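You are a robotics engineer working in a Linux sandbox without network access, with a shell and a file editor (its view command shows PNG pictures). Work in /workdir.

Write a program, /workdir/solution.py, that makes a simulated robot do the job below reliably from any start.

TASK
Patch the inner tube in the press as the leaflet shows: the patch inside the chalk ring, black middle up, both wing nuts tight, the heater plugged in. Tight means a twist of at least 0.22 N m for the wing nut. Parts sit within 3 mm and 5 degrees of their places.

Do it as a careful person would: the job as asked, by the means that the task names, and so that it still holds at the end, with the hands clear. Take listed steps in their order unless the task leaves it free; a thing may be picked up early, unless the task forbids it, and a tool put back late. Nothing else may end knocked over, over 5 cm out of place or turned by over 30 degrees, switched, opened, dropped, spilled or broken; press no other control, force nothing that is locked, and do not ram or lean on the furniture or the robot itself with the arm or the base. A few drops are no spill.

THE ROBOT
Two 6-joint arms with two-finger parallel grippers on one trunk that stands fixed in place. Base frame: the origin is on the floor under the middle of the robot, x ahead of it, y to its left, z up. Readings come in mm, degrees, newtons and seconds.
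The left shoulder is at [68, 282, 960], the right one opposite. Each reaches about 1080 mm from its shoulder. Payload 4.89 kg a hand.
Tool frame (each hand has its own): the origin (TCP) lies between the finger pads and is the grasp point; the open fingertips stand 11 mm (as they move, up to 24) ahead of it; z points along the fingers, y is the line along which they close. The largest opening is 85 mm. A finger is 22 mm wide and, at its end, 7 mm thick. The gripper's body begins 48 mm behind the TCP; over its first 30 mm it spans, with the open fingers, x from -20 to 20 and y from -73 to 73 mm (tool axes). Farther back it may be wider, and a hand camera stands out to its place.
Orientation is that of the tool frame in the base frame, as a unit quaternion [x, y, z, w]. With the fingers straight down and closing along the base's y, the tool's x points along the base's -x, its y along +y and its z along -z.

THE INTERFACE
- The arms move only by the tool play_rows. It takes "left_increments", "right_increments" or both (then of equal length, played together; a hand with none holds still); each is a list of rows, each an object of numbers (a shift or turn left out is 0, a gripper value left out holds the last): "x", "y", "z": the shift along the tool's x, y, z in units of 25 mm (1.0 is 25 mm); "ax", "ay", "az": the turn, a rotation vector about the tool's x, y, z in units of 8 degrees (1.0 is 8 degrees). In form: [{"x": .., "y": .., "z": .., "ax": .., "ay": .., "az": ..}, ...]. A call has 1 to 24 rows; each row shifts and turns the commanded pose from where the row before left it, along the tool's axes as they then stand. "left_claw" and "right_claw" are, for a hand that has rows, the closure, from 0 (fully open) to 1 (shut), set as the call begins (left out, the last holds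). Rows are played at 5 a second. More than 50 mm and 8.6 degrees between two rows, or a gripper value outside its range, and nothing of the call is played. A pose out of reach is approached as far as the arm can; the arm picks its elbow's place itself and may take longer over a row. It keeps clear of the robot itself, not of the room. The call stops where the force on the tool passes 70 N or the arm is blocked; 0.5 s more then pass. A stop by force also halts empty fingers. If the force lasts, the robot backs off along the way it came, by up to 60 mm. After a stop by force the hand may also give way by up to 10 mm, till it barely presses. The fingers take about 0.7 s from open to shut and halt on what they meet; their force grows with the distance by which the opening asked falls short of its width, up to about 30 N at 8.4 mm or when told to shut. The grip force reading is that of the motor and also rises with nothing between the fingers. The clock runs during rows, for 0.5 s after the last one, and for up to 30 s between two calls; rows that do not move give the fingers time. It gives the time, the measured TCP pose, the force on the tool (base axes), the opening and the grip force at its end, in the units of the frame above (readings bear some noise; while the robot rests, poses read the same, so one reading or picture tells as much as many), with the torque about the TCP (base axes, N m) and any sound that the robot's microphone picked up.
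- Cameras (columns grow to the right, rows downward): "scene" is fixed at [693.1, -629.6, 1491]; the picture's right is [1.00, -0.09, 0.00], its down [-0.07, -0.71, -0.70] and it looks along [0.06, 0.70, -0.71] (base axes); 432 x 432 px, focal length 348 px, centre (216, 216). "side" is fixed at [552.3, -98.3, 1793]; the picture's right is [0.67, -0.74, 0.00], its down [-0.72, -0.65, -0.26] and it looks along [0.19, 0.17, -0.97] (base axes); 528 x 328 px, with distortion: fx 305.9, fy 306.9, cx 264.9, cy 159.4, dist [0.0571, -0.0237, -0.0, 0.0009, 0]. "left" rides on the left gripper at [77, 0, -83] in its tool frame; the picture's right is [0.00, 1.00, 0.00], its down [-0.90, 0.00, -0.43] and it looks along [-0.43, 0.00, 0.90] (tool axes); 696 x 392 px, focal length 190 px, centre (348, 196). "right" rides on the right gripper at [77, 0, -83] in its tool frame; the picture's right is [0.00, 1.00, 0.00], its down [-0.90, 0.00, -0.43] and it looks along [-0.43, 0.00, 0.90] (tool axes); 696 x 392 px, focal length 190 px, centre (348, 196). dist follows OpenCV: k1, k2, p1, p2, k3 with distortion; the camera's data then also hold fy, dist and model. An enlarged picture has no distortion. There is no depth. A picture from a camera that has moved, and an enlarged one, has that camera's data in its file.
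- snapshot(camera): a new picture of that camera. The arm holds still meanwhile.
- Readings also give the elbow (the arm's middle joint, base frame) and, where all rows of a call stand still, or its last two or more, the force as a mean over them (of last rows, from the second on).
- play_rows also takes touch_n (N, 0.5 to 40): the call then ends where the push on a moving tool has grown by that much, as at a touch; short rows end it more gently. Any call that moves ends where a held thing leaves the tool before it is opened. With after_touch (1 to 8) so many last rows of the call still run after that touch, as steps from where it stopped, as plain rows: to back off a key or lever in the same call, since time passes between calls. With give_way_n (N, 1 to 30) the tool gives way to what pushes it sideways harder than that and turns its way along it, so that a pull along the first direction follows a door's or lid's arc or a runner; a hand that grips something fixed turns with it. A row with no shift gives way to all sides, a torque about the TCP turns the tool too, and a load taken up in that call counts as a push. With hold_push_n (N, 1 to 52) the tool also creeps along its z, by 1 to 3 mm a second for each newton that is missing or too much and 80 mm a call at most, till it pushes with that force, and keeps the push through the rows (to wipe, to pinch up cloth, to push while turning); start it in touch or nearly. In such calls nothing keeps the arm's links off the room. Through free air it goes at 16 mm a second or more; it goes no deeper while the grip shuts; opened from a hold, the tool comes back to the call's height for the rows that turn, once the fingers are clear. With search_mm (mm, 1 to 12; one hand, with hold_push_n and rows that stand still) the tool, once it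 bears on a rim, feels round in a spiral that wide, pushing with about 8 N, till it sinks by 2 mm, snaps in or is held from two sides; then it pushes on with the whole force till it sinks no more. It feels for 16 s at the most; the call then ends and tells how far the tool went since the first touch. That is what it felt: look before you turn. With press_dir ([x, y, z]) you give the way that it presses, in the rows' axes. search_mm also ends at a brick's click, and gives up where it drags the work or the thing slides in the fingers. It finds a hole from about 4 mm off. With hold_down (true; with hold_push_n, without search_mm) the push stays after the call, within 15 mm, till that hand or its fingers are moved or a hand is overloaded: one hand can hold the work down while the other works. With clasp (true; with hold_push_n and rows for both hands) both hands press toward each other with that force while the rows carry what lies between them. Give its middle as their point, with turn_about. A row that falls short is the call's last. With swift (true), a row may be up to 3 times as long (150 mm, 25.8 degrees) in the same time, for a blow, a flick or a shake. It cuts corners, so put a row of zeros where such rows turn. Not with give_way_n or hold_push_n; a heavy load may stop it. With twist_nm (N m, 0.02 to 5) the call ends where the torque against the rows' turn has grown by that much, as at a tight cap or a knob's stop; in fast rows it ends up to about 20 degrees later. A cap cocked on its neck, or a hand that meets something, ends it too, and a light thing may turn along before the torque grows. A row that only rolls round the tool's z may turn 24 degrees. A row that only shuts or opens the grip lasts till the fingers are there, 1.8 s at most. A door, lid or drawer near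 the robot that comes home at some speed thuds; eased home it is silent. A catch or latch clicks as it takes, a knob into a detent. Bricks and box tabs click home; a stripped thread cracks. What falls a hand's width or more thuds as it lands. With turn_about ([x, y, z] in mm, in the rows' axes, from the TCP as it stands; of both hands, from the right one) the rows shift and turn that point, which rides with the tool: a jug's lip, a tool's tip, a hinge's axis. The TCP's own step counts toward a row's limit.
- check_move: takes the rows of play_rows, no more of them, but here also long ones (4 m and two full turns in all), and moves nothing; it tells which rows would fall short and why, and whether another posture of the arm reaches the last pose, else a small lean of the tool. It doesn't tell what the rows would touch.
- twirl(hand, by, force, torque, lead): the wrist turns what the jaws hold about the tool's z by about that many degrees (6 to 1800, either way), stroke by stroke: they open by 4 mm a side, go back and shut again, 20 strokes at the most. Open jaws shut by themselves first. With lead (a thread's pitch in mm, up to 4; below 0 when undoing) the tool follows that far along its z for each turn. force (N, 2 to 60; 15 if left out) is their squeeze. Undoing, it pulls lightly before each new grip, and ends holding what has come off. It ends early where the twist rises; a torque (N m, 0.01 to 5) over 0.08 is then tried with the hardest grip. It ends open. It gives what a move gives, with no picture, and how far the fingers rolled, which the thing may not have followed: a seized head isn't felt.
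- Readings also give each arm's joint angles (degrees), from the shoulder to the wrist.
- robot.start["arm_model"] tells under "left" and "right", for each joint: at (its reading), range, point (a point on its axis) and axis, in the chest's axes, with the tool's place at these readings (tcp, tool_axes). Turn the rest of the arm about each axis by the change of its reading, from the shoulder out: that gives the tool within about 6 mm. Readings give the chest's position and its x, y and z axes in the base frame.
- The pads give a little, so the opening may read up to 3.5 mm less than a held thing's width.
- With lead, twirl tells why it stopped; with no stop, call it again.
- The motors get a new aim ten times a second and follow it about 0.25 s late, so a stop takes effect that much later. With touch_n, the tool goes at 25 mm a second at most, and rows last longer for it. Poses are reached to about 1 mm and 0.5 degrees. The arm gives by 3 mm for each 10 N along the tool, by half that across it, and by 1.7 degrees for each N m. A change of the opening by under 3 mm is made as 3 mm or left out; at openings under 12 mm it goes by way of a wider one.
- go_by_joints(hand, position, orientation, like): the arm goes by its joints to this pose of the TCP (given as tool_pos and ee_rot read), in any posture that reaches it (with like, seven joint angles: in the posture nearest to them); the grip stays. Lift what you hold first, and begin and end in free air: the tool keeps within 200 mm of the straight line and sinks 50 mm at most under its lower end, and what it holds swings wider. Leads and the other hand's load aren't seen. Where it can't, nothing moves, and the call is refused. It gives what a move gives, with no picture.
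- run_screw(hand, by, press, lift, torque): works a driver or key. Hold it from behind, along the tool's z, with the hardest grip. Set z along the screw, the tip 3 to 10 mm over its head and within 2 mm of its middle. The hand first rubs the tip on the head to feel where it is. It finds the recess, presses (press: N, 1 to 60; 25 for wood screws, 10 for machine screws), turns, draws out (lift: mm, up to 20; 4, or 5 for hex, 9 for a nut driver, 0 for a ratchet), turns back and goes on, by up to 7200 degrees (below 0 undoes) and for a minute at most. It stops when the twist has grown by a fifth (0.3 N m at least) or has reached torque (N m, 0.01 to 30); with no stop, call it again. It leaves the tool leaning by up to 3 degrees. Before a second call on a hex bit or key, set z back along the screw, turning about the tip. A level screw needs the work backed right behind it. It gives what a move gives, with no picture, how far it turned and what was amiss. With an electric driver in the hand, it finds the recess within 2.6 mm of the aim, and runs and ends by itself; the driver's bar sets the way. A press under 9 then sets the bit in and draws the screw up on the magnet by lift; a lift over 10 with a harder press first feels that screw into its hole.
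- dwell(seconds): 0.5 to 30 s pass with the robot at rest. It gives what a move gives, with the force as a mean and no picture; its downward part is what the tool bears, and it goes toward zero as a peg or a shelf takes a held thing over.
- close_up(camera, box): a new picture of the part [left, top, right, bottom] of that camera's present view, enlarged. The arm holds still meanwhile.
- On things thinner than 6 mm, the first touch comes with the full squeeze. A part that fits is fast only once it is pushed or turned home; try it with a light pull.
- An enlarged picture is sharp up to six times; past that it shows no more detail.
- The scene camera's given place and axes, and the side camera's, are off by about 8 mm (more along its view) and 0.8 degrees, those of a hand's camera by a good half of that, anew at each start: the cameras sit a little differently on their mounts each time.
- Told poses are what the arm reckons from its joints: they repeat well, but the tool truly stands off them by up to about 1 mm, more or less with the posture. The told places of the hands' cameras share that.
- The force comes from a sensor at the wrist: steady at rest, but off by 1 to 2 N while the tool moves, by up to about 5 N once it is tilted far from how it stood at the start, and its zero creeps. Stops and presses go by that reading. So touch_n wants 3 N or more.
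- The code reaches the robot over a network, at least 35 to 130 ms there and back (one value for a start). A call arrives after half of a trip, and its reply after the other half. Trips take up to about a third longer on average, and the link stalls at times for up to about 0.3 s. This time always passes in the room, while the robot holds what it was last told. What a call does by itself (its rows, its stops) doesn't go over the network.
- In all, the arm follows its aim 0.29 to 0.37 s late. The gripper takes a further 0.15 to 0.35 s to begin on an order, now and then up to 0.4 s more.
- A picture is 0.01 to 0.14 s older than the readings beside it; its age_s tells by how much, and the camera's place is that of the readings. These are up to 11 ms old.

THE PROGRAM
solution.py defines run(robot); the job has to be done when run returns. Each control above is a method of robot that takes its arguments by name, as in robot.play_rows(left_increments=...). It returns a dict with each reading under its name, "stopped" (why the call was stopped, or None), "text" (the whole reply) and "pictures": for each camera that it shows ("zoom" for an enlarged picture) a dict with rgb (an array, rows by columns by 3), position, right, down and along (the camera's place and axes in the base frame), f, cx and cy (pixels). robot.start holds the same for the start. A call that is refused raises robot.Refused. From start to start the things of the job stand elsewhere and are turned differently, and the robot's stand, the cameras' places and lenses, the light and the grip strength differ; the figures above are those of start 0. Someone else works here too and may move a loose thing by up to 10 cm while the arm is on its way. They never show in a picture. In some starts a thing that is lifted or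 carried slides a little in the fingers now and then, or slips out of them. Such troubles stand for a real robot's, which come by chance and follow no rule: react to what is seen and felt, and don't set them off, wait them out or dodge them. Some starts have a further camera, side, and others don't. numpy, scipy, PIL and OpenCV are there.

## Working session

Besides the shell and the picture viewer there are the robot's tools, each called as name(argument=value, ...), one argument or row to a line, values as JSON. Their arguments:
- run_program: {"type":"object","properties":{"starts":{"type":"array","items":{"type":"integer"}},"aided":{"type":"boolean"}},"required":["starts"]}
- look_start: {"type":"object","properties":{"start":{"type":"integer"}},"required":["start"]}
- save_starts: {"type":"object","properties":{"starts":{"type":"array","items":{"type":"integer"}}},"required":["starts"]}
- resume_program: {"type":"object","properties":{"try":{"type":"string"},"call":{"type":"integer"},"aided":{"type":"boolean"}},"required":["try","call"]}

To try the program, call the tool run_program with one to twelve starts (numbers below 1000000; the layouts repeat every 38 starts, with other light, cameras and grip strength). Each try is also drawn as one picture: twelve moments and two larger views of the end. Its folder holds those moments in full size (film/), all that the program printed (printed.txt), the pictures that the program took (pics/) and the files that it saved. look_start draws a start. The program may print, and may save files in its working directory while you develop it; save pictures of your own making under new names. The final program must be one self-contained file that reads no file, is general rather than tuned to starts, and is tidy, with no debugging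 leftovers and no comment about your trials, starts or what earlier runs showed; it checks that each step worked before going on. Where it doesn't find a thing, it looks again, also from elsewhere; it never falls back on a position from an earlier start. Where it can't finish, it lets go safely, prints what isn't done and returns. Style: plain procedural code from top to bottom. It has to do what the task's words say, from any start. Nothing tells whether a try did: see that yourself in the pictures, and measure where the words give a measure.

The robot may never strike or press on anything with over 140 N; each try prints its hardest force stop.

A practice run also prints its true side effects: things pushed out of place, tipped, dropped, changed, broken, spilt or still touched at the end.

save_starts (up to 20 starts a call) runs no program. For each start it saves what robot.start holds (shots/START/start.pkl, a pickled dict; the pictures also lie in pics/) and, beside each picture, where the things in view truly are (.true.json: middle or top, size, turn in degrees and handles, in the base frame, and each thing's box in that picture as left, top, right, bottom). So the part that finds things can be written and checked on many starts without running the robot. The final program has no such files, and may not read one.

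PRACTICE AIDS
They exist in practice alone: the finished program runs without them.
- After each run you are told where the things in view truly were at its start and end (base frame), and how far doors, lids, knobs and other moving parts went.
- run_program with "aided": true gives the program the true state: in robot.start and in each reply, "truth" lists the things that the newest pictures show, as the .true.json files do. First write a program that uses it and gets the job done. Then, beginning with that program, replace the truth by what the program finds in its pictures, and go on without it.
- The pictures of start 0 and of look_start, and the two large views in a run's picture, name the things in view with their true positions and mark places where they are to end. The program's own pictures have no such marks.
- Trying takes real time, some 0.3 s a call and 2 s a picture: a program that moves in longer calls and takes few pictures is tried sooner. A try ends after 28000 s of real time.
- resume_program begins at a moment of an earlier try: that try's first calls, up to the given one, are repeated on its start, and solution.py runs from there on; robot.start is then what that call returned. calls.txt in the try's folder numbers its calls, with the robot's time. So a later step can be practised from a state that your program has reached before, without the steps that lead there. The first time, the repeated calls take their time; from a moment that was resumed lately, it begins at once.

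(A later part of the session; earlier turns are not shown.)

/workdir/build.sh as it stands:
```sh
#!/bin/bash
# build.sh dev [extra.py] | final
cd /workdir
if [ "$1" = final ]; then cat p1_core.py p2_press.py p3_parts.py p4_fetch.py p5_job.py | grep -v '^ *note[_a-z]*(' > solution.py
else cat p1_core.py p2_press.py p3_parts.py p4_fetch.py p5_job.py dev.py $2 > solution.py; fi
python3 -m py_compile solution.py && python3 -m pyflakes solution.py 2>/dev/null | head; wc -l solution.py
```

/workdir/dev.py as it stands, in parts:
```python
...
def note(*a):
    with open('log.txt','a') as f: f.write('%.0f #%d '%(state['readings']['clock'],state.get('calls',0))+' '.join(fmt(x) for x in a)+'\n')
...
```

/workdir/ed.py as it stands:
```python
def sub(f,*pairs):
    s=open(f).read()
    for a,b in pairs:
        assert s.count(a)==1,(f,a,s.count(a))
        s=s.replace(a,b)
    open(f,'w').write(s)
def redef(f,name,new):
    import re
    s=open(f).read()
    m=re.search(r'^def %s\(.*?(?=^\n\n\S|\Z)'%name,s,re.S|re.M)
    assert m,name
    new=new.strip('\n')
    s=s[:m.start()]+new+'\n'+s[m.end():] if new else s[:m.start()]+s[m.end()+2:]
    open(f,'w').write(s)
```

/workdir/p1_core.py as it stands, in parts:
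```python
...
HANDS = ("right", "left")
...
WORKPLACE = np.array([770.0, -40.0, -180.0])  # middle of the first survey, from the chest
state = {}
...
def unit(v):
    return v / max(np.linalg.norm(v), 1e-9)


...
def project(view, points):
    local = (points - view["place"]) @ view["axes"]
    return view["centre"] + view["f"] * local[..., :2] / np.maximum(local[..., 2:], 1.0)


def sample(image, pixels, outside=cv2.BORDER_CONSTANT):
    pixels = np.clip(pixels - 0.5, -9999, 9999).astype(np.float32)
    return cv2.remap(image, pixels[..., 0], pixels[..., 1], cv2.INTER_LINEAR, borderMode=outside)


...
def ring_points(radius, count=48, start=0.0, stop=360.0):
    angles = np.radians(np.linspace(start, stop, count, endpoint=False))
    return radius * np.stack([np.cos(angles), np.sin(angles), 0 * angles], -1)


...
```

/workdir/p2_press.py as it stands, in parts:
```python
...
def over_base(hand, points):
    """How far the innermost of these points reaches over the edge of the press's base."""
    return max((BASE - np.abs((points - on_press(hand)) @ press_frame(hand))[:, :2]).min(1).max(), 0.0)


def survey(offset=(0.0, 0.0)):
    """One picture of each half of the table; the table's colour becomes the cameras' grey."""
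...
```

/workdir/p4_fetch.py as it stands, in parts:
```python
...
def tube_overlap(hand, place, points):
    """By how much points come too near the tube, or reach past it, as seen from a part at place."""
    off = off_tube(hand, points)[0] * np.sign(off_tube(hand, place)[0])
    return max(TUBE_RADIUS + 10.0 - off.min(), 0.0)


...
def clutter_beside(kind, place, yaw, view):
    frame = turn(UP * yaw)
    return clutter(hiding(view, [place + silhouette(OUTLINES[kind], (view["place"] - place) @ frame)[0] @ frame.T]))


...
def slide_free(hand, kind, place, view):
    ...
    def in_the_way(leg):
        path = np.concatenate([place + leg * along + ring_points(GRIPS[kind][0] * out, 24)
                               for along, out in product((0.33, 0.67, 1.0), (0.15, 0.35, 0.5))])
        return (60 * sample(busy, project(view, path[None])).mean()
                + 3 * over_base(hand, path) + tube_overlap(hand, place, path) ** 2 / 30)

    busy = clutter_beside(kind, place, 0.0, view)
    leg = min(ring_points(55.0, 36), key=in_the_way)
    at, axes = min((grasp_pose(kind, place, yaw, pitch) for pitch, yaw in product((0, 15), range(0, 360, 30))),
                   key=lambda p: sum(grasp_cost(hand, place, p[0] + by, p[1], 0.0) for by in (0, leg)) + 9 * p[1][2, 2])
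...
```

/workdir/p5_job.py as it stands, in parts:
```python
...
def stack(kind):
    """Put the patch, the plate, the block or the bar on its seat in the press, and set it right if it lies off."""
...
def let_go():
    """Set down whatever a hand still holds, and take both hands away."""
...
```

```bash
cd /workdir && grep -v "likely\|where" runs/084_start182/log.txt | cut -c1-160 | head -150
```

```text
4 #4 press 0.36 [794.0 -47.9 754.9] ([839.7 -64.3 779.9] 24.10)
24 #15 calibrate right (5 5 5 5 5) [0.24 -0.71 9.7 0.26 -0.01 1.18 839.8 -65.2 780.0 -0.49] [0.09 0.17 0.34]
46 #26 calibrate left (4 5 3 4 5) [-0.28 -2.01 -3.00 0.12 -0.05 -0.08 840.0 -65.3 780.3 -0.19] [0.08 0.13 0.70]
60 #32 STEP patch
66 #35 inspect right ((0.90 patch [740.3 55.8 760.0] 6.89) (0.53 patch [747.1 55.6 740.0] 14.59))
66 #35 FOUND patch [-99.6 121.1 -20.3]
66 #37 grasp patch ((0.37 15 0 54.20 0) (0.39 30 0 54.17 0) (0.42 0 0 54.17 0))
70 #39 hover patch 1.00 [740.2 55.5 760.0] [-0.11 -0.32 -0.00] 6.33
76 #44 reached [0.68 0.03 -0.25] [-0.00 0.00 0.00] [0.20 0.20 0.20]
77 #45 gripped patch 39.40 [7.1] [0.68 0.03 -0.25] [0.20 0.30 0.40]
81 #47 DROP patch [-24.7 79.6 35.9]
88 #54 placed patch (0.00 0.00) [0.00 0.00 0.00]
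88 #55   stack  
96 #59 inspect right ((0.48 stray patch [783.8 29.5 749.8] -105.35) (0.48 stray patch [784.9 28.9 756.2] -68.26))
96 #59 FOUND patch [-55.1 94.1 -24.1]
102 #63 stray ([783.3 29.7 747.8] -93.74 37.54)
109 #65 stopped touch [783.4 29.6 772.7] [-0.10 0.50 0.60]
110 #66 stray gripped 310 0 5.99 [-0.82 -0.87 5.3] 38.10
118 #69 stopped touch [783.7 28.9 780.4] [0.30 0.40 1.40]
118 #69 sliding patch [9.6 54.2 0.00] [0.38 -0.77 19.1] (-30.00 [0.00 0.00]) [0.30 0.40 1.40]
122 #70 slid [9.3 52.3 2.45] [-0.50 -4.4 6.9] None
127 #73 inspect right ((0.48 stray patch [785.8 33.9 760.0] -129.49) (0.41 patch [785.1 34.3 760.0] -12.29))
127 #73 FOUND patch [-54.2 99.2 -20.3]
129 #77 stray ([789.2 32.2 745.7] -95.79 35.58)
134 #79 stopped touch [789.3 32.2 799.7] [-0.40 0.00 1.20]
136 #80 stray gripped 300 0 9.74 [0.22 -0.09 32.7] 37.10
143 #83 stopped touch [789.3 32.0 778.9] [0.50 0.50 2.10]
143 #83 sliding patch [0.00 55.0 0.00] [0.12 -0.19 17.6] (-30.00 [0.00 0.00]) [0.50 0.50 2.10]
148 #84 slid [-0.28 54.2 2.65] [0.30 -4.3 5.7] None
152 #87 inspect right ((0.48 stray patch [788.0 35.6 761.3] -131.67) (0.41 patch [793.4 31.5 740.0] -7.78))
152 #87 FOUND patch [-51.9 100.9 -19.0]
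155 #91 stray ([792.1 33.9 745.3] -97.03 35.91)
160 #93 stopped touch [792.3 34.6 798.7] [0.20 0.70 0.50]
161 #94 stray gripped 310 0 11.24 [0.17 0.67 32.1] 37.10
169 #97 stopped touch [792.5 34.4 778.5] [0.50 0.50 1.40]
169 #97 sliding patch [0.00 55.0 0.00] [0.37 0.47 17.2] (-30.00 [0.00 0.00]) [0.50 0.50 1.40]
173 #98 slid [-0.33 54.1 2.55] [-1.00 -4.3 6.5] None
178 #101 inspect right ((0.48 stray patch [787.3 36.5 760.3] -131.72) (0.40 patch [792.2 32.8 740.0] -11.56))
178 #101 FOUND patch [-52.6 101.8 -20.0]
180 #105 stray ([791.3 34.9 744.9] -96.45 36.12)
186 #107 stopped touch [792.4 35.1 801.3] [0.30 0.30 0.50]
187 #108 stray gripped 290 0 10.66 [0.99 0.18 35.3] 37.10
195 #111 stopped touch [791.1 35.1 778.2] [0.30 0.60 1.20]
195 #111 sliding patch [0.00 55.0 0.00] [-0.21 0.18 16.9] (-30.00 [0.00 0.00]) [0.30 0.60 1.20]
199 #112 slid [0.39 54.0 2.55] [-0.10 -2.90 5.2] None
204 #115 inspect right ((0.48 stray patch [787.0 36.7 761.0] -132.88) (0.41 patch [791.7 32.8 740.0] -10.81))
204 #115 FOUND patch [-52.9 102.0 -19.2]
206 #119 stray ([791.3 34.8 745.7] -95.88 35.90)
212 #121 stopped touch [791.2 35.5 790.1] [-1.20 0.90 -0.40]
213 #122 stray gripped 320 0 12.06 [0.49 0.00 23.1] 37.10
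220 #125 stopped touch [791.6 34.9 778.2] [0.70 0.00 0.80]
220 #125 sliding patch [0.00 55.0 0.00] [0.29 0.10 16.9] (-30.00 [0.00 0.00]) [0.70 0.00 0.80]
225 #126 slid [1.19 53.2 2.15] [-0.40 -3.1 6.0] None
229 #129 inspect right ((0.48 stray patch [787.8 37.0 760.5] -132.15) (0.41 patch [792.5 33.3 740.0] -11.55))
229 #129 FOUND patch [-52.2 102.3 -19.8]
232 #133 stray ([791.8 35.3 745.2] -96.59 36.09)
238 #135 stopped touch [791.9 36.0 775.6] [-0.50 -0.40 1.10]
239 #136 stray gripped 330 0 12.56 [0.37 0.65 9.5] 37.10
246 #139 stopped touch [792.0 35.5 777.9] [0.00 0.20 1.50]
246 #139 sliding patch [0.00 55.0 0.00] [0.17 0.15 16.6] (-30.00 [0.00 0.00]) [0.00 0.20 1.50]
250 #140 slid [-0.33 54.0 2.15] [-0.20 -4.1 6.1] None
254 #143 inspect right ((0.48 stray patch [789.3 40.8 758.6] -130.92) (0.42 patch [793.6 37.8 740.0] -8.98))
254 #143 FOUND patch [-50.7 106.1 -21.7]
257 #147 stray ([792.6 39.3 745.0] -97.19 36.56)
263 #149 stopped touch [792.9 39.3 801.6] [-0.20 -0.10 1.00]
264 #150 stray gripped 280 0 10.05 [0.16 -0.02 35.3] 37.10
271 #153 stopped touch [792.4 38.9 777.5] [1.00 0.50 1.10]
271 #153 sliding patch [0.00 55.0 0.00] [-0.24 -0.42 16.2] (-60.00 [0.00 0.00]) [1.00 0.50 1.10]
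276 #154 slid [1.06 54.3 2.45] [-0.10 -4.8 7.4] None
281 #157 inspect right ((0.48 stray patch [789.6 42.6 758.3] -134.50) (0.43 patch [793.7 39.6 740.0] -6.90))
281 #157 FOUND patch [-50.4 107.9 -22.0]
284 #161 stray ([793.3 41.1 744.0] -98.78 37.05)
289 #163 stopped touch [792.6 40.9 799.6] [-0.90 0.20 1.10]
290 #164 stray gripped 300 0 9.00 [-0.39 -0.05 34.3] 37.10
303 #168 stopped touch [795.7 37.8 778.1] [0.00 0.00 1.20]
303 #168 sliding patch [0.00 55.0 0.00] [0.36 0.21 14.8] (120.00 [-7.5 13.0]) [0.00 0.00 1.20]
307 #169 slid [-0.54 57.9 2.36] [-0.20 -3.5 5.5] None
314 #172 inspect right ((0.48 stray patch [789.8 43.5 758.1] -135.32) (0.43 patch [794.1 40.3 740.0] -4.00))
314 #172 FOUND patch [-50.1 108.8 -22.2]
317 #176 stray ([794.1 41.8 743.9] -98.59 37.23)
323 #178 stopped touch [794.1 42.2 796.4] [-0.90 1.20 0.80]
324 #179 stray gripped 310 0 9.83 [0.04 0.36 31.2] 36.70
336 #183 stopped touch [795.7 37.9 778.0] [0.60 -0.10 2.40]
336 #183 sliding patch [-9.6 54.2 0.00] [-0.42 -0.39 14.7] (120.00 [-7.5 13.0]) [0.60 -0.10 2.40]
341 #184 slid [-11.2 56.8 2.36] [1.70 0.00 2.80] None
347 #187 inspect right ((0.48 stray patch [789.0 44.0 759.0] -133.26) (0.42 patch [793.8 40.7 740.0] -6.65))
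347 #187 FOUND patch [-51.0 109.3 -21.3]
350 #191 stray ([793.6 41.9 744.9] -99.75 36.98)
356 #193 stopped touch [793.2 42.0 801.3] [-0.20 0.40 1.20]
357 #194 stray gripped 280 0 11.43 [-0.45 0.12 35.1] 36.70
370 #198 stopped touch [795.8 38.1 777.8] [0.80 0.30 1.80]
370 #198 sliding patch [0.00 55.0 0.00] [0.20 -0.23 14.5] (120.00 [-7.5 13.0]) [0.80 0.30 1.80]
374 #199 slid [-2.10 57.1 2.56] [0.10 -2.30 3.9] None
381 #202 inspect right ((0.54 patch [794.5 45.1 740.0] -7.52) (0.48 stray patch [795.5 44.4 739.0] -129.00))
381 #202 FOUND patch [-45.5 110.4 -40.3]
381 #204 grasp patch ((21.61 285 0 47.20 0) (22.49 285 0 54.20 0) (23.10 300 0 47.17 0))
386 #206 hover patch 0.59 [794.7 45.4 740.0] [0.20 0.28 -0.00] 4.24
392 #211 stopped touch [772.8 45.3 781.2] [1.10 0.40 1.20]
398 #213 reached [1.19 1.44 8.5] [-21.6 0.00 0.00] [-0.20 3.9 11.2]
398 #213 gripped patch 51.70 [2.80] [1.19 1.44 8.5] [-0.20 3.9 11.2]
405 #217 inspect right ((0.51 patch [794.9 45.1 740.0] 6.47) (0.48 stray patch [796.0 45.1 738.4] -95.98))
405 #217 FOUND patch [-45.1 110.4 -40.3]
405 #219 grasp patch ((23.14 285 0 47.20 0) (24.27 285 0 54.20 0) (24.51 105 0 47.20 0))
410 #221 hover patch 0.59 [794.9 45.1 740.0] [0.06 -0.02 -0.00] 2.77
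421 #228 reached [-9.3 2.69 6.6] [-22.3 0.00 0.00] [-4.0 -0.60 1.20]
421 #228 gripped patch 47.60 [0.10] [-9.3 2.69 6.6] [-4.0 -0.60 1.20]
427 #232 inspect right ((0.52 patch [794.9 45.1 740.0] 6.04) (0.48 stray patch [796.5 44.9 737.2] -125.72))
427 #232 FOUND patch [-45.0 110.4 -40.3]
427 #234 grasp patch ((26.10 270 0 47.17 0) (27.11 270 0 54.17 0) (27.13 285 0 47.20 0))
430 #236 stray ([795.7 46.1 736.1] -83.76 40.04)
435 #238 stopped touch [795.7 46.1 783.4] [-0.30 0.10 0.30]
436 #239 stray gripped 330 0 3.55 [-0.03 0.04 26.0] 37.10
444 #242 stopped touch [795.7 45.9 766.7] [0.30 0.00 1.30]
444 #242 sliding patch [-9.6 54.2 0.00] [-0.03 -0.16 5.4] (-60.00 [0.00 0.00]) [0.30 0.00 1.30]
449 #243 slid [-7.8 52.7 5.1] [1.10 -4.2 6.1] None
454 #246 inspect right ((0.52 patch [788.4 91.3 740.0] 9.56) (0.48 stray patch [790.0 91.1 736.9] -94.02))
454 #246 FOUND patch [-51.6 156.6 -40.3]
454 #248 grasp patch ((0.41 0 0 54.17 0) (0.46 345 0 54.20 0) (0.77 0 0 47.17 0))
457 #250 hover patch 0.59 [788.3 91.2 740.0] [-0.14 -0.01 -0.00] 4.11
464 #255 reached [0.13 -0.45 0.75] [-0.00 0.00 0.00] [-0.40 0.00 0.70]
466 #256 gripped patch 40.10 [7.4] [0.23 -0.65 1.25] [0.30 -1.00 2.30]
470 #258 DROP patch [-19.6 60.7 37.0]
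476 #265 placed patch (0.00 0.03) [0.00 0.00 0.00]
476 #266   stack  
485 #270 inspect right ((0.48 stray patch [816.0 6.1 780.8] -72.18) (0.48 stray patch [813.4 6.4 779.6] -166.39))
485 #270 FOUND patch [-24.0 71.4 0.50]
491 #274 stray ([815.8 6.6 778.5] 170.34 39.55)
501 #277 stopped touch [816.7 6.2 802.8] [0.10 -0.20 0.50]
503 #278 stray gripped 170 0 99.00 [0.58 0.35 4.5] 39.10
514 #281 stopped touch [683.4 -244.6 762.6] [0.20 1.10 1.00]
524 #286 inspect right ((0.50 patch [682.2 -244.0 740.0] 7.68) (0.48 stray patch [683.8 -244.0 737.1] -61.13))
524 #286 FOUND patch [-157.7 -178.7 -40.3]
524 #288 grasp patch ((0.37 0 0 54.17 0) (0.39 345 0 54.20 0) (0.42 15 0 54.20 0))
527 #290 hover patch 0.59 [681.9 -243.9 740.0] [-0.33 0.07 -0.00] 2.94
534 #295 reached [0.10 0.04 0.75] [-0.00 -0.00 0.00] [0.50 -0.30 0.40]
536 #296 gripped patch 40.10 [6.5] [0.30 -0.06 1.25] [0.40 -0.90 1.60]
539 #298 DROP patch [-120.5 -150.4 36.9]
546 #305 placed patch (0.00 0.00) [0.00 0.00 0.00]
546 #306   stack  
549 #308 inspect right ((0.50 patch [721.1 -214.5 740.0] 6.27) (0.48 stray patch [722.9 -214.4 736.5] -142.34))
549 #308 FOUND patch [-118.9 -149.2 -40.3]
549 #310 grasp patch ((0.36 0 0 54.17 0) (0.41 345 0 54.20 0) (0.41 15 0 54.20 0))
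552 #312 hover patch 0.59 [720.9 -214.5 740.0] [-0.17 -0.02 -0.00] 3.49
559 #317 reached [-0.21 -0.10 0.15] [-0.00 -0.00 0.00] [1.20 0.20 0.00]
560 #318 gripped patch 40.10 [7.1] [-0.11 0.20 1.05] [-0.10 0.80 2.70]
563 #320 held patch 0.59 40.10 [-0.18 0.62 -0.78] [-0.04 -0.05 -0.01]
567 #325   truth patch [0.18 -0.85 0.55] yaw -121.00 tilt 180
571 #327 stopped touch [840.3 -65.9 802.5] [0.50 0.20 0.70]
571 #327 lowered patch [0.36 -0.12 -0.58] -0.80 [0.50 0.20 0.70]
574 #330 placed patch (0.59 0.59) [0.47 -0.48 -0.00]
```

```bash
cd /workdir && grep -n '"missed"\|state.update\|state.clear' p*.py dev.py x_drop4.py && cat x_drop4.py && cat dsum.sh && cat p5_job.py
```

```text
p1_core.py:268:    state.update(robot=robot, readings=dict(robot.start), shoulder={}, camera={}, press={}, done=[], nuts=[], missed=[],
p2_press.py:142:    state.update(survey=[], emptied={})
p4_fetch.py:201:    return sum(np.linalg.norm(old - place) < 8 and abs(wrap(turned - yaw, 180)) < 7 for old, turned in state["missed"])
p4_fetch.py:279:        state["missed"].append((fitted + off_middle, yaw + extra))
p4_fetch.py:308:        state["missed"].append((place, yaw))
p4_fetch.py:440:    state["missed"].append((place, yaw))
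dev.py:56:    state.update(pickle.loads(base64.b64decode(text))); state.update(robot=robot,readings=dict(robot.start),emptied={},survey=[]); state.setdefault('missed',[])

import random
random.seed(os.urandom(8))
LEFT=dict(patch=3,plate=3)
_fetch=fetch
def fetch(kind,*a,**k):
    state['kind']=kind
    return _fetch(kind,*a,**k)
_find=find
def find(kind,*a):
    r=_find(kind,*a); note('FOUND',kind,r[2]-state['ring']); note_where(kind); return r
_carry=carry
def carry(hand,place,axes):
    kind=state['kind']
    if LEFT.get(kind,0)<=0: return _carry(hand,place,axes)
    LEFT[kind]-=1
    global follow
    _follow=follow
    def fake(hand,poses,**o):
        rows=rows_through(hand,poses,25.0)
        k=random.randint(max(3,len(rows)-9),max(3,len(rows)-3))
        for f in range(0,k-1,24): play(hand,rows[f:min(f+24,k-1)])
        w=width(hand); play(hand,rows[k-1:k]+[row()]*5,w+10)
        note('DROP',kind,tool(hand)[0]-state['ring']); grip(hand,GRIPS[kind][1]); note_where(kind); note_state()
        return 'left the tool'
    follow=fake
    try: return _carry(hand,place,axes)
    finally: follow=_follow

def run(robot):
    begin(robot)
    try:
        find_press()
        for step in ("patch","plate"):
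            note('STEP',step); stack(step); state["done"].append(step)
        note('ALLDONE')
    except Exception: note_crash()
    let_go()
    save_state('end')
for d in runs/$1_*; do echo "$d drops $(grep -c DROP $d/log.txt) finds $(grep -c FOUND $d/log.txt) stray $(grep -c 'stray gripped' $d/log.txt) slides $(grep -c sliding $d/log.txt) done $(grep -c ALLDONE $d/log.txt) $(grep 'Trouble:\|Error' $d/log.txt)"; done


# ---------------------------------------------------------------- the stack

NUDGES = [np.zeros(3)] + list(ring_points(1.3, 4)) + list(ring_points(2.4, 6, 30, 390))
# heights over its seat between which a part is pushed down the studs, and below which it counts as seated
PUSHING = {"block": (1.0, 38.0), "bar": (1.0, 20.5), "nut": (-2.5, 5.0)}
SEATED = {"patch": 2.5, "plate": 10.0, "block": 2.5, "bar": 2.5, "nut": 1.0}


def circle(hand):
    """Circle under the present push, so that a nut that is caught on the stud's chamfer drops onto the thread."""
    steps = np.diff([np.zeros(3), *ring_points(1.3, 12), np.zeros(3)], axis=0)
    play(hand, [row(tool(hand)[1].T @ step) for step in steps] + [row()] * 2)


def sink(hand, kind, place, axes):
    """Lower the tool to place; on the studs, push gently and yield sideways to what rubs. Returns the height left."""
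    low, high = PUSHING.get(kind, (0.0, 0.0))
    play(hand, [row()] * 2)
    free = reading(hand, "wrist_force")
    move(hand, place - UP * 4, axes, step=2.5, touch_n=4.0)
    for _ in range(12):
        gap = tool(hand)[0][2] - place[2]
        if not low < gap < high:
            break
        shift(hand, vec(*np.clip((reading(hand, "wrist_force") - free)[:2] / 8, -0.7, 0.7), -1.2), rest=2)
        note("yield", gap, reading(hand, "wrist_force") - free)
        if reading(hand, "wrist_force")[2] - free[2] > 7:
            if kind == "nut":
                circle(hand)
                note("circled", tool(hand)[0][2] - place[2], reading(hand, "wrist_force") - free)
            if reading(hand, "wrist_force")[2] - free[2] > 4:
                break
        if gap > 5:
            shift(hand, UP * -(gap + 1), step=2.0, touch_n=4.0)
    return tool(hand)[0][2] - place[2]


def lower(hand, kind, held, seat, clear):
    """Lower the held part from clear above its seat, feeling round if it catches; else put it back on the table."""
    for nudge in NUDGES:
        if kind != "plate":
            held = held_pose(hand, kind, held)
        place, axes = tool_for(held, seat + nudge, press_frame(hand))
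        level = axes
        if spare_reach(hand, place + UP * clear, axes) < 1:
            axes = leaning_out(hand, place + UP * clear, yaw_and_lean(axes)[0])
            place, axes = tool_for(held, seat + nudge, axes @ held[1])
        if not holds(hand, kind) or axes[:, 2] @ level[:, 2] < np.cos(np.radians(5)) or axes[2, 2] > -0.85:
            break
        settle(hand, place + UP * clear, axes)
        note_truth(kind, seat + nudge + UP * clear)
        gap = sink(hand, kind, place, axes)
        corner = place[2] + axes[2, 2] * finger_reach(width(hand)) - 11 * abs(axes[2, 0])
        note("lowered", kind, tool(hand)[0] - place, seat[2] - corner, reading(hand, "wrist_force"))
        if holds(hand, kind) and gap < SEATED[kind] + max(seat[2] - corner, 0):
            return True
        shift(hand, UP * (clear - gap + 2), rest=1)
    if not empty(hand, kind):
        put_back(hand, held)
    return False


def lying_on_press(hand, kind, seat):
    """Let go, and see where the part lies at its seat's level on the press: (place, yaw), or None."""
    size, straight = np.abs(OUTLINES[kind][:, :2]).max(), state["press"][hand][1]
    at, axes = grasp_pose(kind, seat, straight, pitch_needed(hand, kind))
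    grip(hand, GRIPS[kind][0] + 14)
    shift(hand, UP * 35, rest=2)
    if np.linalg.norm((tool(hand)[0] - at)[:2]) > 20:
        travel(hand, *drawn_in(hand, at + UP * 60, axes), opening=85.0, rest=2)
    view = look(hand, seat + ring_points(size + 45, 8))
    starts = [(seat, straight)] + [found[1:] for found in candidates(kind, view, seat, size + 45, 1.0, 1)]
    fits = [fit(kind, view, place, turn(UP * yaw), ON_TABLE) for place, yaw in starts]
    quality, place, frame = fits[0] if fits[0][0] > fits[1][0] - 0.1 else fits[1]
    note("placed", kind, [f[0] for f in fits], place - seat)
    note_stack()
    return (place, wrap(bearing(frame[:, 0]), 180)) if quality > 0.45 else None


def black_middle_up(hand, place):
    view = look(hand, place + ring_points(40.0, 8))
    return sample(paint("patch", view["rgb"]), project(view, (place + UP * 3 + ring_points(7.0))[None])).mean() < 0.3


def turn_over(hand, held):
    """Tip the held patch in the fingers against the near stud, then swing it over onto the table."""
    at, axes = grasp_pose("patch", on_press(hand, 18.0 - STUD_SPAN, 0.0, STUD_TOP + 6), state["press"][hand][1], 0.0)
    here, now = tool(hand)
    follow(hand, [drawn_in(hand, here + UP * 55, now), (at, axes)], step=15.0)
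    settle(hand, at, axes)
    shift(hand, UP * -23, step=3.0, touch_n=10.0)
    note_where("patch")
    return swing_over(hand, held)


def stack(kind):
    """Put the patch, the plate, the block or the bar on its seat in the press, and set it right if it lies off."""
    on_studs = kind in PUSHING
    clear = PUSHING[kind][1] + 6.5 if on_studs else 16.0
    opening, near, lying, upside_down = GRIPS[kind][0] + 14, [], None, False
    for attempt in range(10):
        if lying is None:
            hand, held = fetch(kind, "right", UP * (SEATS[kind] + clear), near)
        else:
            held = take(hand, kind, *lying, 0, pitch_needed(hand, kind), opening, on_table=False)
            shift(hand, UP * clear, rest=1)
            if held is not None and upside_down:
                near, lying = [turn_over(hand, held)], None
                continue
        seat = on_press(hand, z=SEATS[kind])
        if held is not None:
            lower(hand, kind, held, seat, clear)
        near, lying = [below(hand)], lying_on_press(hand, kind, seat)
        if lying is not None:
            upside_down = kind == "patch" and not black_middle_up(hand, lying[0])
            tolerance = 2.5 if on_studs else min(1.5 + 0.25 * attempt, 2.2)
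            if np.linalg.norm(lying[0] - seat) < tolerance and not upside_down:
                return
    raise Trouble(f"the {kind} does not sit in its place")


# ---------------------------------------------------------------- the wing nuts

THREAD_PITCH = 1.25
NUT_START = STUD_TOP - 3.6
LOOSE_TURN = 2100.0  # degrees that bring a nut from the start of its thread to just above the bar
BEARING = 0.09
TIGHT = 0.3
AROUND_WINGS = 50.0


def roll(hand, degrees, opening, sink=0.0, rest=0, **options):
    """Set the fingers, then roll the wrist clockwise as seen from above."""
    count = int(max(1, np.ceil(abs(degrees) / 23)))
    rows = [row()] + [row((0, 0, sink / count), (0, 0, degrees / count))] * count + [row()] * rest
    return play(hand, rows, opening, **options)["stopped"]


def nut_pose(nut, yaw):
    hand = nut["hand"]
    hub = on_press(hand, nut["end"] * STUD_SPAN, 0.0, nut["height"] + 6.5)
    ahead = finger_reach(GRIPS["nut"][0]) + GRIPS["nut"][2] - 6.5
    axes = leaning_out(hand, hub + UP * ahead, yaw)
    return hub - axes[:, 2] * ahead, axes


def stroke_start(nut):
    """The tool's pose with the pads beside the wings and half a turn of the wrist in hand."""
    plane = arm_plane(nut["hand"], *nut_pose(nut, 0.0))[0]
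    return nut_pose(nut, plane + np.clip(90 + wrap(nut["wings"] - plane - 90, 180), 10, 170))


def wind_back(nut):
    hand = nut["hand"]
    place, axes = stroke_start(nut)
    if np.linalg.norm(tool(hand)[0] - place) > 10:
        park(other(hand))
        travel(hand, *drawn_in(hand, place + UP * 25, axes), opening=AROUND_WINGS)
        move(hand, place, axes, step=4.0, touch_n=5.0)
    else:
        roll(hand, wrist_roll(hand, *tool(hand)) - wrist_roll(hand, place, axes), AROUND_WINGS)
    if np.linalg.norm(tool(hand)[0] - place) > 0.7:
        settle(hand, place, axes)


def count_turn(nut, degrees):
    nut["wings"] = yaw_and_lean(tool(nut["hand"])[1])[0]
    nut["turned"] += degrees
    nut["height"] = max(NUT_START - THREAD_PITCH * nut["turned"] / 360, BAR_TOP + 0.5)


def check_hold(nut):
    if not holds(nut["hand"], "nut"):
        raise Trouble("a wing nut came off its stud")


def stroke(nut, degrees=180.0):
    """Turn the nut by its hub, half a turn at the most; True if the twist rose on the way."""
    hand = nut["hand"]
    wind_back(nut)
    before = wrist_roll(hand, *tool(hand))
    stopped = roll(hand, degrees, 0.0, THREAD_PITCH * degrees / 360, twist_nm=0.15)
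    note("stroke", nut["end"], nut["turned"], width(hand), reading(hand, "wrist_force"), reading(hand, "wrist_torque"), bool(stopped))
    count_turn(nut, before - wrist_roll(hand, *tool(hand)))
    return bool(stopped)


def leave(nut):
    hand = nut["hand"]
    grip(hand, AROUND_WINGS)
    move(hand, *drawn_in(hand, tool(hand)[0] + UP * 30, tool(hand)[1]))


def takes_thread(nut):
    """Turn a nut that sits on the end of its stud till its thread holds against a light pull."""
    hand = nut["hand"]
    for _ in range(8):
        nut.update(height=NUT_START, turned=0.0)
        stroke(nut)
        if not holds(hand, "nut"):
            break
        before = tool(hand)[0][2]
        shift(hand, UP * 3, step=1.0, rest=2)
        rise = tool(hand)[0][2] - before
        note("pull", rise, reading(hand, "wrist_force"))
        shift(hand, UP * -3, step=1.0, rest=1)
        if rise < 1.7:
            return True
    leave(nut)
    return False


def start_nut(end):
    """Put a wing nut on the near (-1) or far (1) stud and start it on its thread."""
    stud, near = vec(end * STUD_SPAN, 0.0, NUT_START), []
    wanted = max(HANDS, key=lambda h: min(spare_reach(h, on_press(h, *stud) + UP * 27, FINGERS_DOWN), -3))
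    for _ in range(5):
        hand, held = fetch("nut", wanted, stud + UP * 8, near)
        seat = on_press(hand, *stud)
        seated = held is not None and lower(hand, "nut", held, seat, 8.0)
        near = [below(hand)]
        lying = (seat, state["press"][hand][1]) if seated else lying_on_press(hand, "nut", seat)
        if lying is not None and np.linalg.norm(lying[0] - seat) < 3:
            nut = dict(hand=hand, end=end, wings=lying[1])
            if takes_thread(nut):
                state["nuts"].append(nut)
                return nut
    raise Trouble("a wing nut does not go onto its stud")


def run_down(nut):
    """Turn the nut down till it is just above the bar, or bears on it."""
    stops = 0
    while nut["turned"] < LOOSE_TURN - 10 and stops < 3:
        stops = stops + 1 if stroke(nut, min(LOOSE_TURN - nut["turned"], 180.0)) else 0
        check_hold(nut)


def tighten(nut, degrees):
    """Turn the nut in small steps by so many degrees, and on while it bears; True if the wrist measures it tight."""
    hand = nut["hand"]
    wind_back(nut)
    play(hand, [row()] * 3)
    slack, twist, turned = reading(hand, "wrist_torque")[2], 0.0, 0.0
    grip(hand, 0.0)
    while twist < TIGHT and turned < 160 and (turned < degrees or twist > BEARING):
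        step = 5.0 if twist < BEARING else 3.0 if twist < 0.2 else 1.5
        play(hand, [row(rotvec=(0, 0, step))] + [row()] * 2)
        if reading(hand, "wrist_torque")[2] - slack > TIGHT:
            note_trace("!%d" % round((reading(hand, "wrist_torque")[2] - slack) * 100))
            play(hand, [row()] * 4)
        twist, turned = reading(hand, "wrist_torque")[2] - slack, turned + step
        note_trace(round(twist * 100))
    note("tighten", nut["end"], nut["turned"], turned, slack, width(hand), reading(hand, "wrist_force"), state.pop("trace"))
    count_turn(nut, turned)
    check_hold(nut)
    nut["wings"] += WING_PLAY / 2 * (twist > 0.2)
    return twist >= TIGHT


def fasten():
    """Bring both nuts down, then tighten them by turns, so that the stack stays level."""
    for end in (1, -1):
        nut = start_nut(end)
        run_down(nut)
        leave(nut)
        note_stack()
    mate, tight = state["nuts"][0], 0
    for _ in range(40):
        tight = tight + 1 if tighten(nut, max(mate["turned"] + 20 - nut["turned"], 15)) else 0
        leave(nut)
        if tight == 3:
            note_stack()
            return
        nut, mate = mate, nut
    raise Trouble("the wing nuts do not get tight")


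# ---------------------------------------------------------------- the plug

PIN_TIP = vec(26.0, 0.0, 9.0)
PIN_DEPTH = 12.0
PIN_DOWN = np.array([[0.0, 0.0, -1.0], [0.0, -1.0, 0.0], [-1.0, 0.0, 0.0]]).T


def pin_tip(hand, held):
    place, axes = tool(hand)
    return place + axes @ (held[0] + held[1] @ PIN_TIP)


def watch_from_side(hand, point):
    """Put the hand's camera level with a point over the press, looking across the studs' line."""
    axes = attitude(0.0, (0.0, -35.0 * SIDE[hand]))
    eye = point + vec(-10.0, 190.0 * SIDE[hand], 20.0)
    travel(hand, *drawn_in(hand, eye - axes @ state["camera"][hand]["place"], axes), opening=0.0, rest=2)


def plug_from_side(hand, place, frame):
    """The plug's pose as the other hand's camera shows it beside the finger; it may have tipped a long way."""
    (at, axes), offset = tool(hand), on_press(hand) - on_press(other(hand))
    middle = place + frame[:, 2] * 9 - offset
    view = look(other(hand), middle + box_corners((-25, 25), (0,), (-35, 25)))
    if holds(hand, "plug"):
        view = hiding(view, [at - offset + box_corners((-13, 13), (-9, 9), (-40, 26.5)) @ axes.T])
    quarter = turn((90.0 * SIDE[hand] * np.sign(frame[1, 1]), 0.0, 0.0))
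    found = []
    for pitch in (0, -15, 15, -30, 30):
        side = frame @ turn((0, pitch, 0)) @ quarter
        found.append(fit("plug", view, middle - side[:, 2] * 9, side, vec(6, 6, 0.3, 0.3, 0.3, 12)))
    quality, origin, side = max(found, key=lambda f: f[0])
    fitted = side @ quarter.T
    note("side", [f[0] for f in found], origin + side[:, 2] * 9 - middle, Rot.from_matrix(frame.T @ fitted).as_rotvec(degrees=True))
    return quality, origin + side[:, 2] * 9 + offset - fitted[:, 2] * 9, fitted


def aim_pin(hand, held, point):
    """Hold the pin upright 4 mm over a point; returns the plug's pose in the tool frame."""
    for _ in range(3):
        at, axes = tool(hand)
        quality, place, frame = plug_from_side(hand, at + axes @ held[0], axes @ held[1])
        if quality > 0.42:
            slid = axes.T @ (place - at) - held[0]
            held = held[0] + slid * [1, 0, 1], axes.T @ frame
        at, axes = tool_for(held, point + UP * 4 - PIN_DOWN @ PIN_TIP, PIN_DOWN)
        swing = Rot.from_matrix(axes.T @ tool(hand)[1]).magnitude()
        settle(hand, at + UP * 6 * (swing > 0.06), axes)
        if swing < 0.06:
            break
    note_truth("plug", point + UP * 4)
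    return held


def push_home(hand, held, rim, free):
    """Push the pin down, yielding sideways, till it snaps home or goes no further; True if it is in the hole."""
    for _ in range(50):
        force, depth = reading(hand, "wrist_force") - free, rim - pin_tip(hand, held)[2]
        state["snapped"] = "snap" in state["readings"]["text"]
        note("push", depth, force)
        if state["snapped"] or force[2] > (9 if depth < 2.0 else 50) or depth > PIN_DEPTH + 4:
            break
        shift(hand, vec(*np.clip(force[:2] / 8, -0.7, 0.7), -1.2), rest=2)
    shift(hand, UP * max(force[2], 0.0) / 2.5, step=3.0, rest=2)
    note("relaxed", rim - pin_tip(hand, held)[2], reading(hand, "wrist_force") - free)
    return depth > 2.0


def insert(hand, held):
    """Find the socket's top and then its hole by touch, and push the plug in; True if it went in."""
    socket, rim = on_press(hand, z=SOCKET_TOP), None
    for aside in [(0, 7.5), (0, 0), (-2.5, 0), (2.5, 0), (0, -2), (0, 2), (-5, 0), (5, 0)]:
        held = aim_pin(hand, held, socket + vec(*aside, 0))
        if not holds(hand, "plug"):
            return False
        play(hand, [row()] * 3)
        free = reading(hand, "wrist_force")
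        shift(hand, UP * -9, step=1.0, rest=2, touch_n=3.0)
        note("touched", aside, pin_tip(hand, held) - socket)
        if rim is None:
            rim = float(np.clip(pin_tip(hand, held)[2], socket[2] - 2, socket[2] + 2))
        elif push_home(hand, held, rim, free):
            return True
        shift(hand, UP * 6, rest=1)
    return False


def seat_plug(hand, held):
    """Let go of the plug in its socket and see that it is home; if it stands proud, grip it anew and push again."""
    home = on_press(hand, z=SOCKET_TOP - PIN_DEPTH) - PIN_DOWN @ PIN_TIP
    for _ in range(4):
        grip(hand, 45.0)
        shift(hand, tool(hand)[1][:, 2] * -70, rest=2)
        quality, place, _ = plug_from_side(hand, home + UP * 3 * (not state["snapped"]), PIN_DOWN)
        note_stack()
        if quality < 0.35:
            return state["snapped"]
        if place[2] < home[2] + (3.0 if state["snapped"] else 1.5):
            return True
        move(hand, *tool_for(held, vec(*home[:2], place[2]), PIN_DOWN), step=8.0, rest=3)
        free = reading(hand, "wrist_force")
        grip(hand, 0.0)
        push_home(hand, held, on_press(hand, z=SOCKET_TOP)[2], free)
    return False


def plug_in():
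    for _ in range(5):
        hand, held = fetch("plug", "right", UP * (SOCKET_TOP + 12) - PIN_DOWN @ PIN_TIP, [], PIN_DOWN)
        if held is not None:
            watch_from_side(other(hand), on_press(hand, z=SOCKET_TOP + 25))
            if insert(hand, held) and seat_plug(hand, held):
                return
        if holds(hand, "plug"):
            put_back(hand, held)
        survey()
    raise Trouble("the plug does not go home")


# ---------------------------------------------------------------- the job

def let_go():
    """Set down whatever a hand still holds, and take both hands away."""
    for hand in HANDS:
        if reading(hand, "gripper_force") > 2 and width(hand) > 3:
            shift(hand, UP * (table_height(hand) - tool(hand)[0][2]), step=8.0, touch_n=4.0)
            grip(hand, width(hand) + 16)
        park(hand)


def run(robot):
    begin(robot)
    steps = ("patch", "plate", "block", "bar", "wing nuts", "plug")
    try:
        find_press()
        for step in steps:
            note("STEP", step)
            if step in SEATS:
                stack(step)
            elif step == "plug":
                plug_in()
            else:
                fasten()
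            state["done"].append(step)
    except Exception as trouble:
        note_crash()
        print(f"Stopped because {trouble}. Not done:", ", ".join(steps[len(state["done"]):]))
    let_go()
```

```bash
cd /workdir && sed -n 260,276p p1_core.py && python3 - <<'E'
from ed import sub
sub('p4_fetch.py',
("""        return (60 * sample(busy, project(view, path[None])).mean()
                + 3 * over_base(hand, path) + tube_overlap(hand, place, path) ** 2 / 30)

    busy = clutter_beside(kind, place, 0.0, view)
    leg = min(ring_points(55.0, 36), key=in_the_way)
""","""        in_vain = sum(np.linalg.norm(old - place) < 15 and unit(leg) @ way > 0.85 for old, way in state["slid"])
        return (60 * sample(busy, project(view, path[None])).mean() + 10 * in_vain
                + 3 * over_base(hand, path) + tube_overlap(hand, place, path) ** 2 / 30)

    busy = clutter_beside(kind, place, 0.0, view)
    leg = min(ring_points(55.0, 36), key=in_the_way)
    state["slid"].append((place, unit(leg)))
"""))
sub('dev.py',("state.setdefault('missed',[])","state.setdefault('missed',[]); state.setdefault('slid',[])"))
E
```

```text
    low, high = np.clip(pixels.min(0), 0, frame), np.clip(pixels.max(0), 0, frame)
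    half = frame / 2 * np.clip(((high - low + 4) / frame).max(), 1 / most, 0.9)
    middle = np.clip((low + high) / 2, half, frame - half)
    box = [int(round(v)) for v in np.r_[middle - half, middle + half]]
    return camera_of(hand, call("close_up", camera=hand, box=box)["pictures"]["zoom"])


def begin(robot):
    state.update(robot=robot, readings=dict(robot.start), shoulder={}, camera={}, press={}, done=[], nuts=[], missed=[],
                 mount={hand: np.zeros(6) for hand in HANDS}, grey={hand: np.ones(3) for hand in HANDS},
                 ring=np.add(robot.start["chest position"], WORKPLACE))
    for hand in HANDS:
        state["shoulder"][hand] = np.add(robot.start["chest position"], robot.start["arm_model"][hand]["point"][0])
        place, axes = tool(hand)
        view = camera_of(hand, robot.start["pictures"][hand])
        state["camera"][hand] = dict(f=view["f"], centre=view["centre"],
                                     place=axes.T @ (view["place"] - place), axes=axes.T @ view["axes"])
```

```bash
cd /workdir && python3 - <<'E'
from ed import sub
sub('p1_core.py',
("""press={}, done=[], nuts=[], missed=[],
                 mount={hand: np.zeros(6) for hand in HANDS}, grey={hand: np.ones(3) for hand in HANDS},
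                 ring=np.add(robot.start["chest position"], WORKPLACE))""",
"""press={}, done=[], nuts=[],
                 mount={hand: np.zeros(6) for hand in HANDS}, grey={hand: np.ones(3) for hand in HANDS},
                 missed=[], slid=[], ring=np.add(robot.start["chest position"], WORKPLACE))"""))
E
cat dev.py | sed -n 40,90p; grep -n "STATE" runs/084_start182/printed.txt | cut -c1-80 | head; ls runs/084_start182; cat mkexp.sh
```

```text
def save_state(tag):
    with open('state_%s.pkl'%tag,'wb') as f: pickle.dump({k:v for k,v in state.items() if k not in('robot','readings','survey')},f)
_run=run
def run(robot):
    try: _run(robot)
    except Exception:
        note(traceback.format_exc()); print('CRASH',traceback.format_exc()[-300:])
    save_state('end')
def note_stack(tag=''):
    if 'truth' not in state['readings']: return
    T=call('snapshot',camera='scene')['truth']; r=np.round((state['ring']-(690,35,780))/50)*50+(690,35,780)
    note('  stack',tag,' '.join('%s%s t%s'%(k,tuple(int(c) for c in np.array(t['centre'])-r),t.get('tilt')) for k in ('patch','plate','block','bar','nut','plug') for t in T if NAMES[k] in t['name'] and np.linalg.norm((np.array(t['centre'])-r)[:2])<70).replace(', ',','))
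def note_state():
    save_state(str(state['calls']))
def restore(robot,text):
    import base64
    state.update(pickle.loads(base64.b64decode(text))); state.update(robot=robot,readings=dict(robot.start),emptied={},survey=[]); state.setdefault('missed',[]); state.setdefault('slid',[])

def note_crash():
    note(traceback.format_exc()[-900:])
def note_where(kind):
    if 'truth' not in state['readings']: return
    r=np.round((state['ring']-(690,35,780))/50)*50+(690,35,780)
    T=call('snapshot',camera='scene')['truth']+call('snapshot',camera=state.get('last_hand','right'))['truth']
    note('  where',kind,sorted({(tuple(int(round(c)) for c in np.array(t['centre'])-r),t.get('tilt')) for t in T if NAMES[kind] in t['name']}))
def rebegin(robot):
    robot.start['pictures']={h:robot.snapshot(camera=h)['pictures'][h] for h in HANDS}
    begin(robot)
calls.txt
film
film.png
fits.pkl
log.txt
pics
printed.txt
solution.py
state_261.pkl
state_301.pkl
state_394.pkl
state_50.pkl
state_end.pkl
views.pkl
#!/bin/bash
# mkexp.sh runs/dir/state.pkl expfile   (expfile defines experiment())
cd /workdir
{ cat $2; echo "STATE=b'$(base64 -w0 $1)'"; cat <<'X'
def run(robot):
    restore(robot,STATE)
    try: experiment()
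    except Exception:
        note(traceback.format_exc()); print('CRASH',traceback.format_exc()[-300:])
    save_state('end')
X
} > _exp.py; ./build.sh dev _exp.py
```

```bash
cd /workdir && sed -n 44,56p runs/084_start182/calls.txt | cut -c1-140; cat > x_w.py <<'E'
def experiment():
    survey()
    stack("patch")
    note('ALLDONE')
    let_go()
E
bash mkexp.sh runs/084_start182/state_50.pkl x_w.py
```

```text
44 75.8 s play_rows
45 77.1 s play_rows
46 79.0 s play_rows
47 80.9 s play_rows
48 82.4 s play_rows
49 82.4 s snapshot
50 82.5 s snapshot
51 83.8 s play_rows
52 85.5 s play_rows
53 87.6 s play_rows
54 87.7 s close_up
55 87.9 s snapshot
56 90.1 s play_rows
1634 solution.py
```

resume_program(
  try="084_start182",
  call=55,
  aided=true,
)

```text
start 182: the program ran to its end; ended at 540 s after 232 calls; force stops 0; side effects: none; picture: runs/085_start182/film.png
truly, at the start (base frame, mm): rubber patch middle [741.0, 56.0, 761.0], turned -62.0 degrees; round mould plate middle [701.0, 93.0, 744.0], turned 140.0 degrees; heater block middle [733.0, 194.0, 762.0], turned 92.0 degrees; clamp bar middle [802.0, -321.0, 745.0], turned 114.0 degrees; wing nut middle [713.0, -161.0, 750.0], turned 164.0 degrees; wing nut middle [669.0, 111.0, 750.0], turned -95.0 degrees; heater plug middle [997.0, -200.0, 749.0], turned 83.0 degrees; patch rest middle [741.0, 56.0, 750.0], turned -62.0 degrees
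truly, at the end (base frame, mm): rubber patch middle [841.0, -66.0, 781.0], turned -161.0 degrees; round mould plate middle [679.0, 118.0, 744.0], turned 120.0 degrees; heater block middle [733.0, 194.0, 762.0], turned 92.0 degrees; clamp bar middle [802.0, -321.0, 745.0], turned 114.0 degrees; wing nut middle [713.0, -161.0, 750.0], turned 164.0 degrees; wing nut middle [645.0, 128.0, 750.0], turned -74.0 degrees; heater plug middle [997.0, -200.0, 749.0], turned 83.0 degrees; blue lead middle [729.0, 461.0, 743.0]; orange lead middle [729.0, 559.0, 743.0]
```

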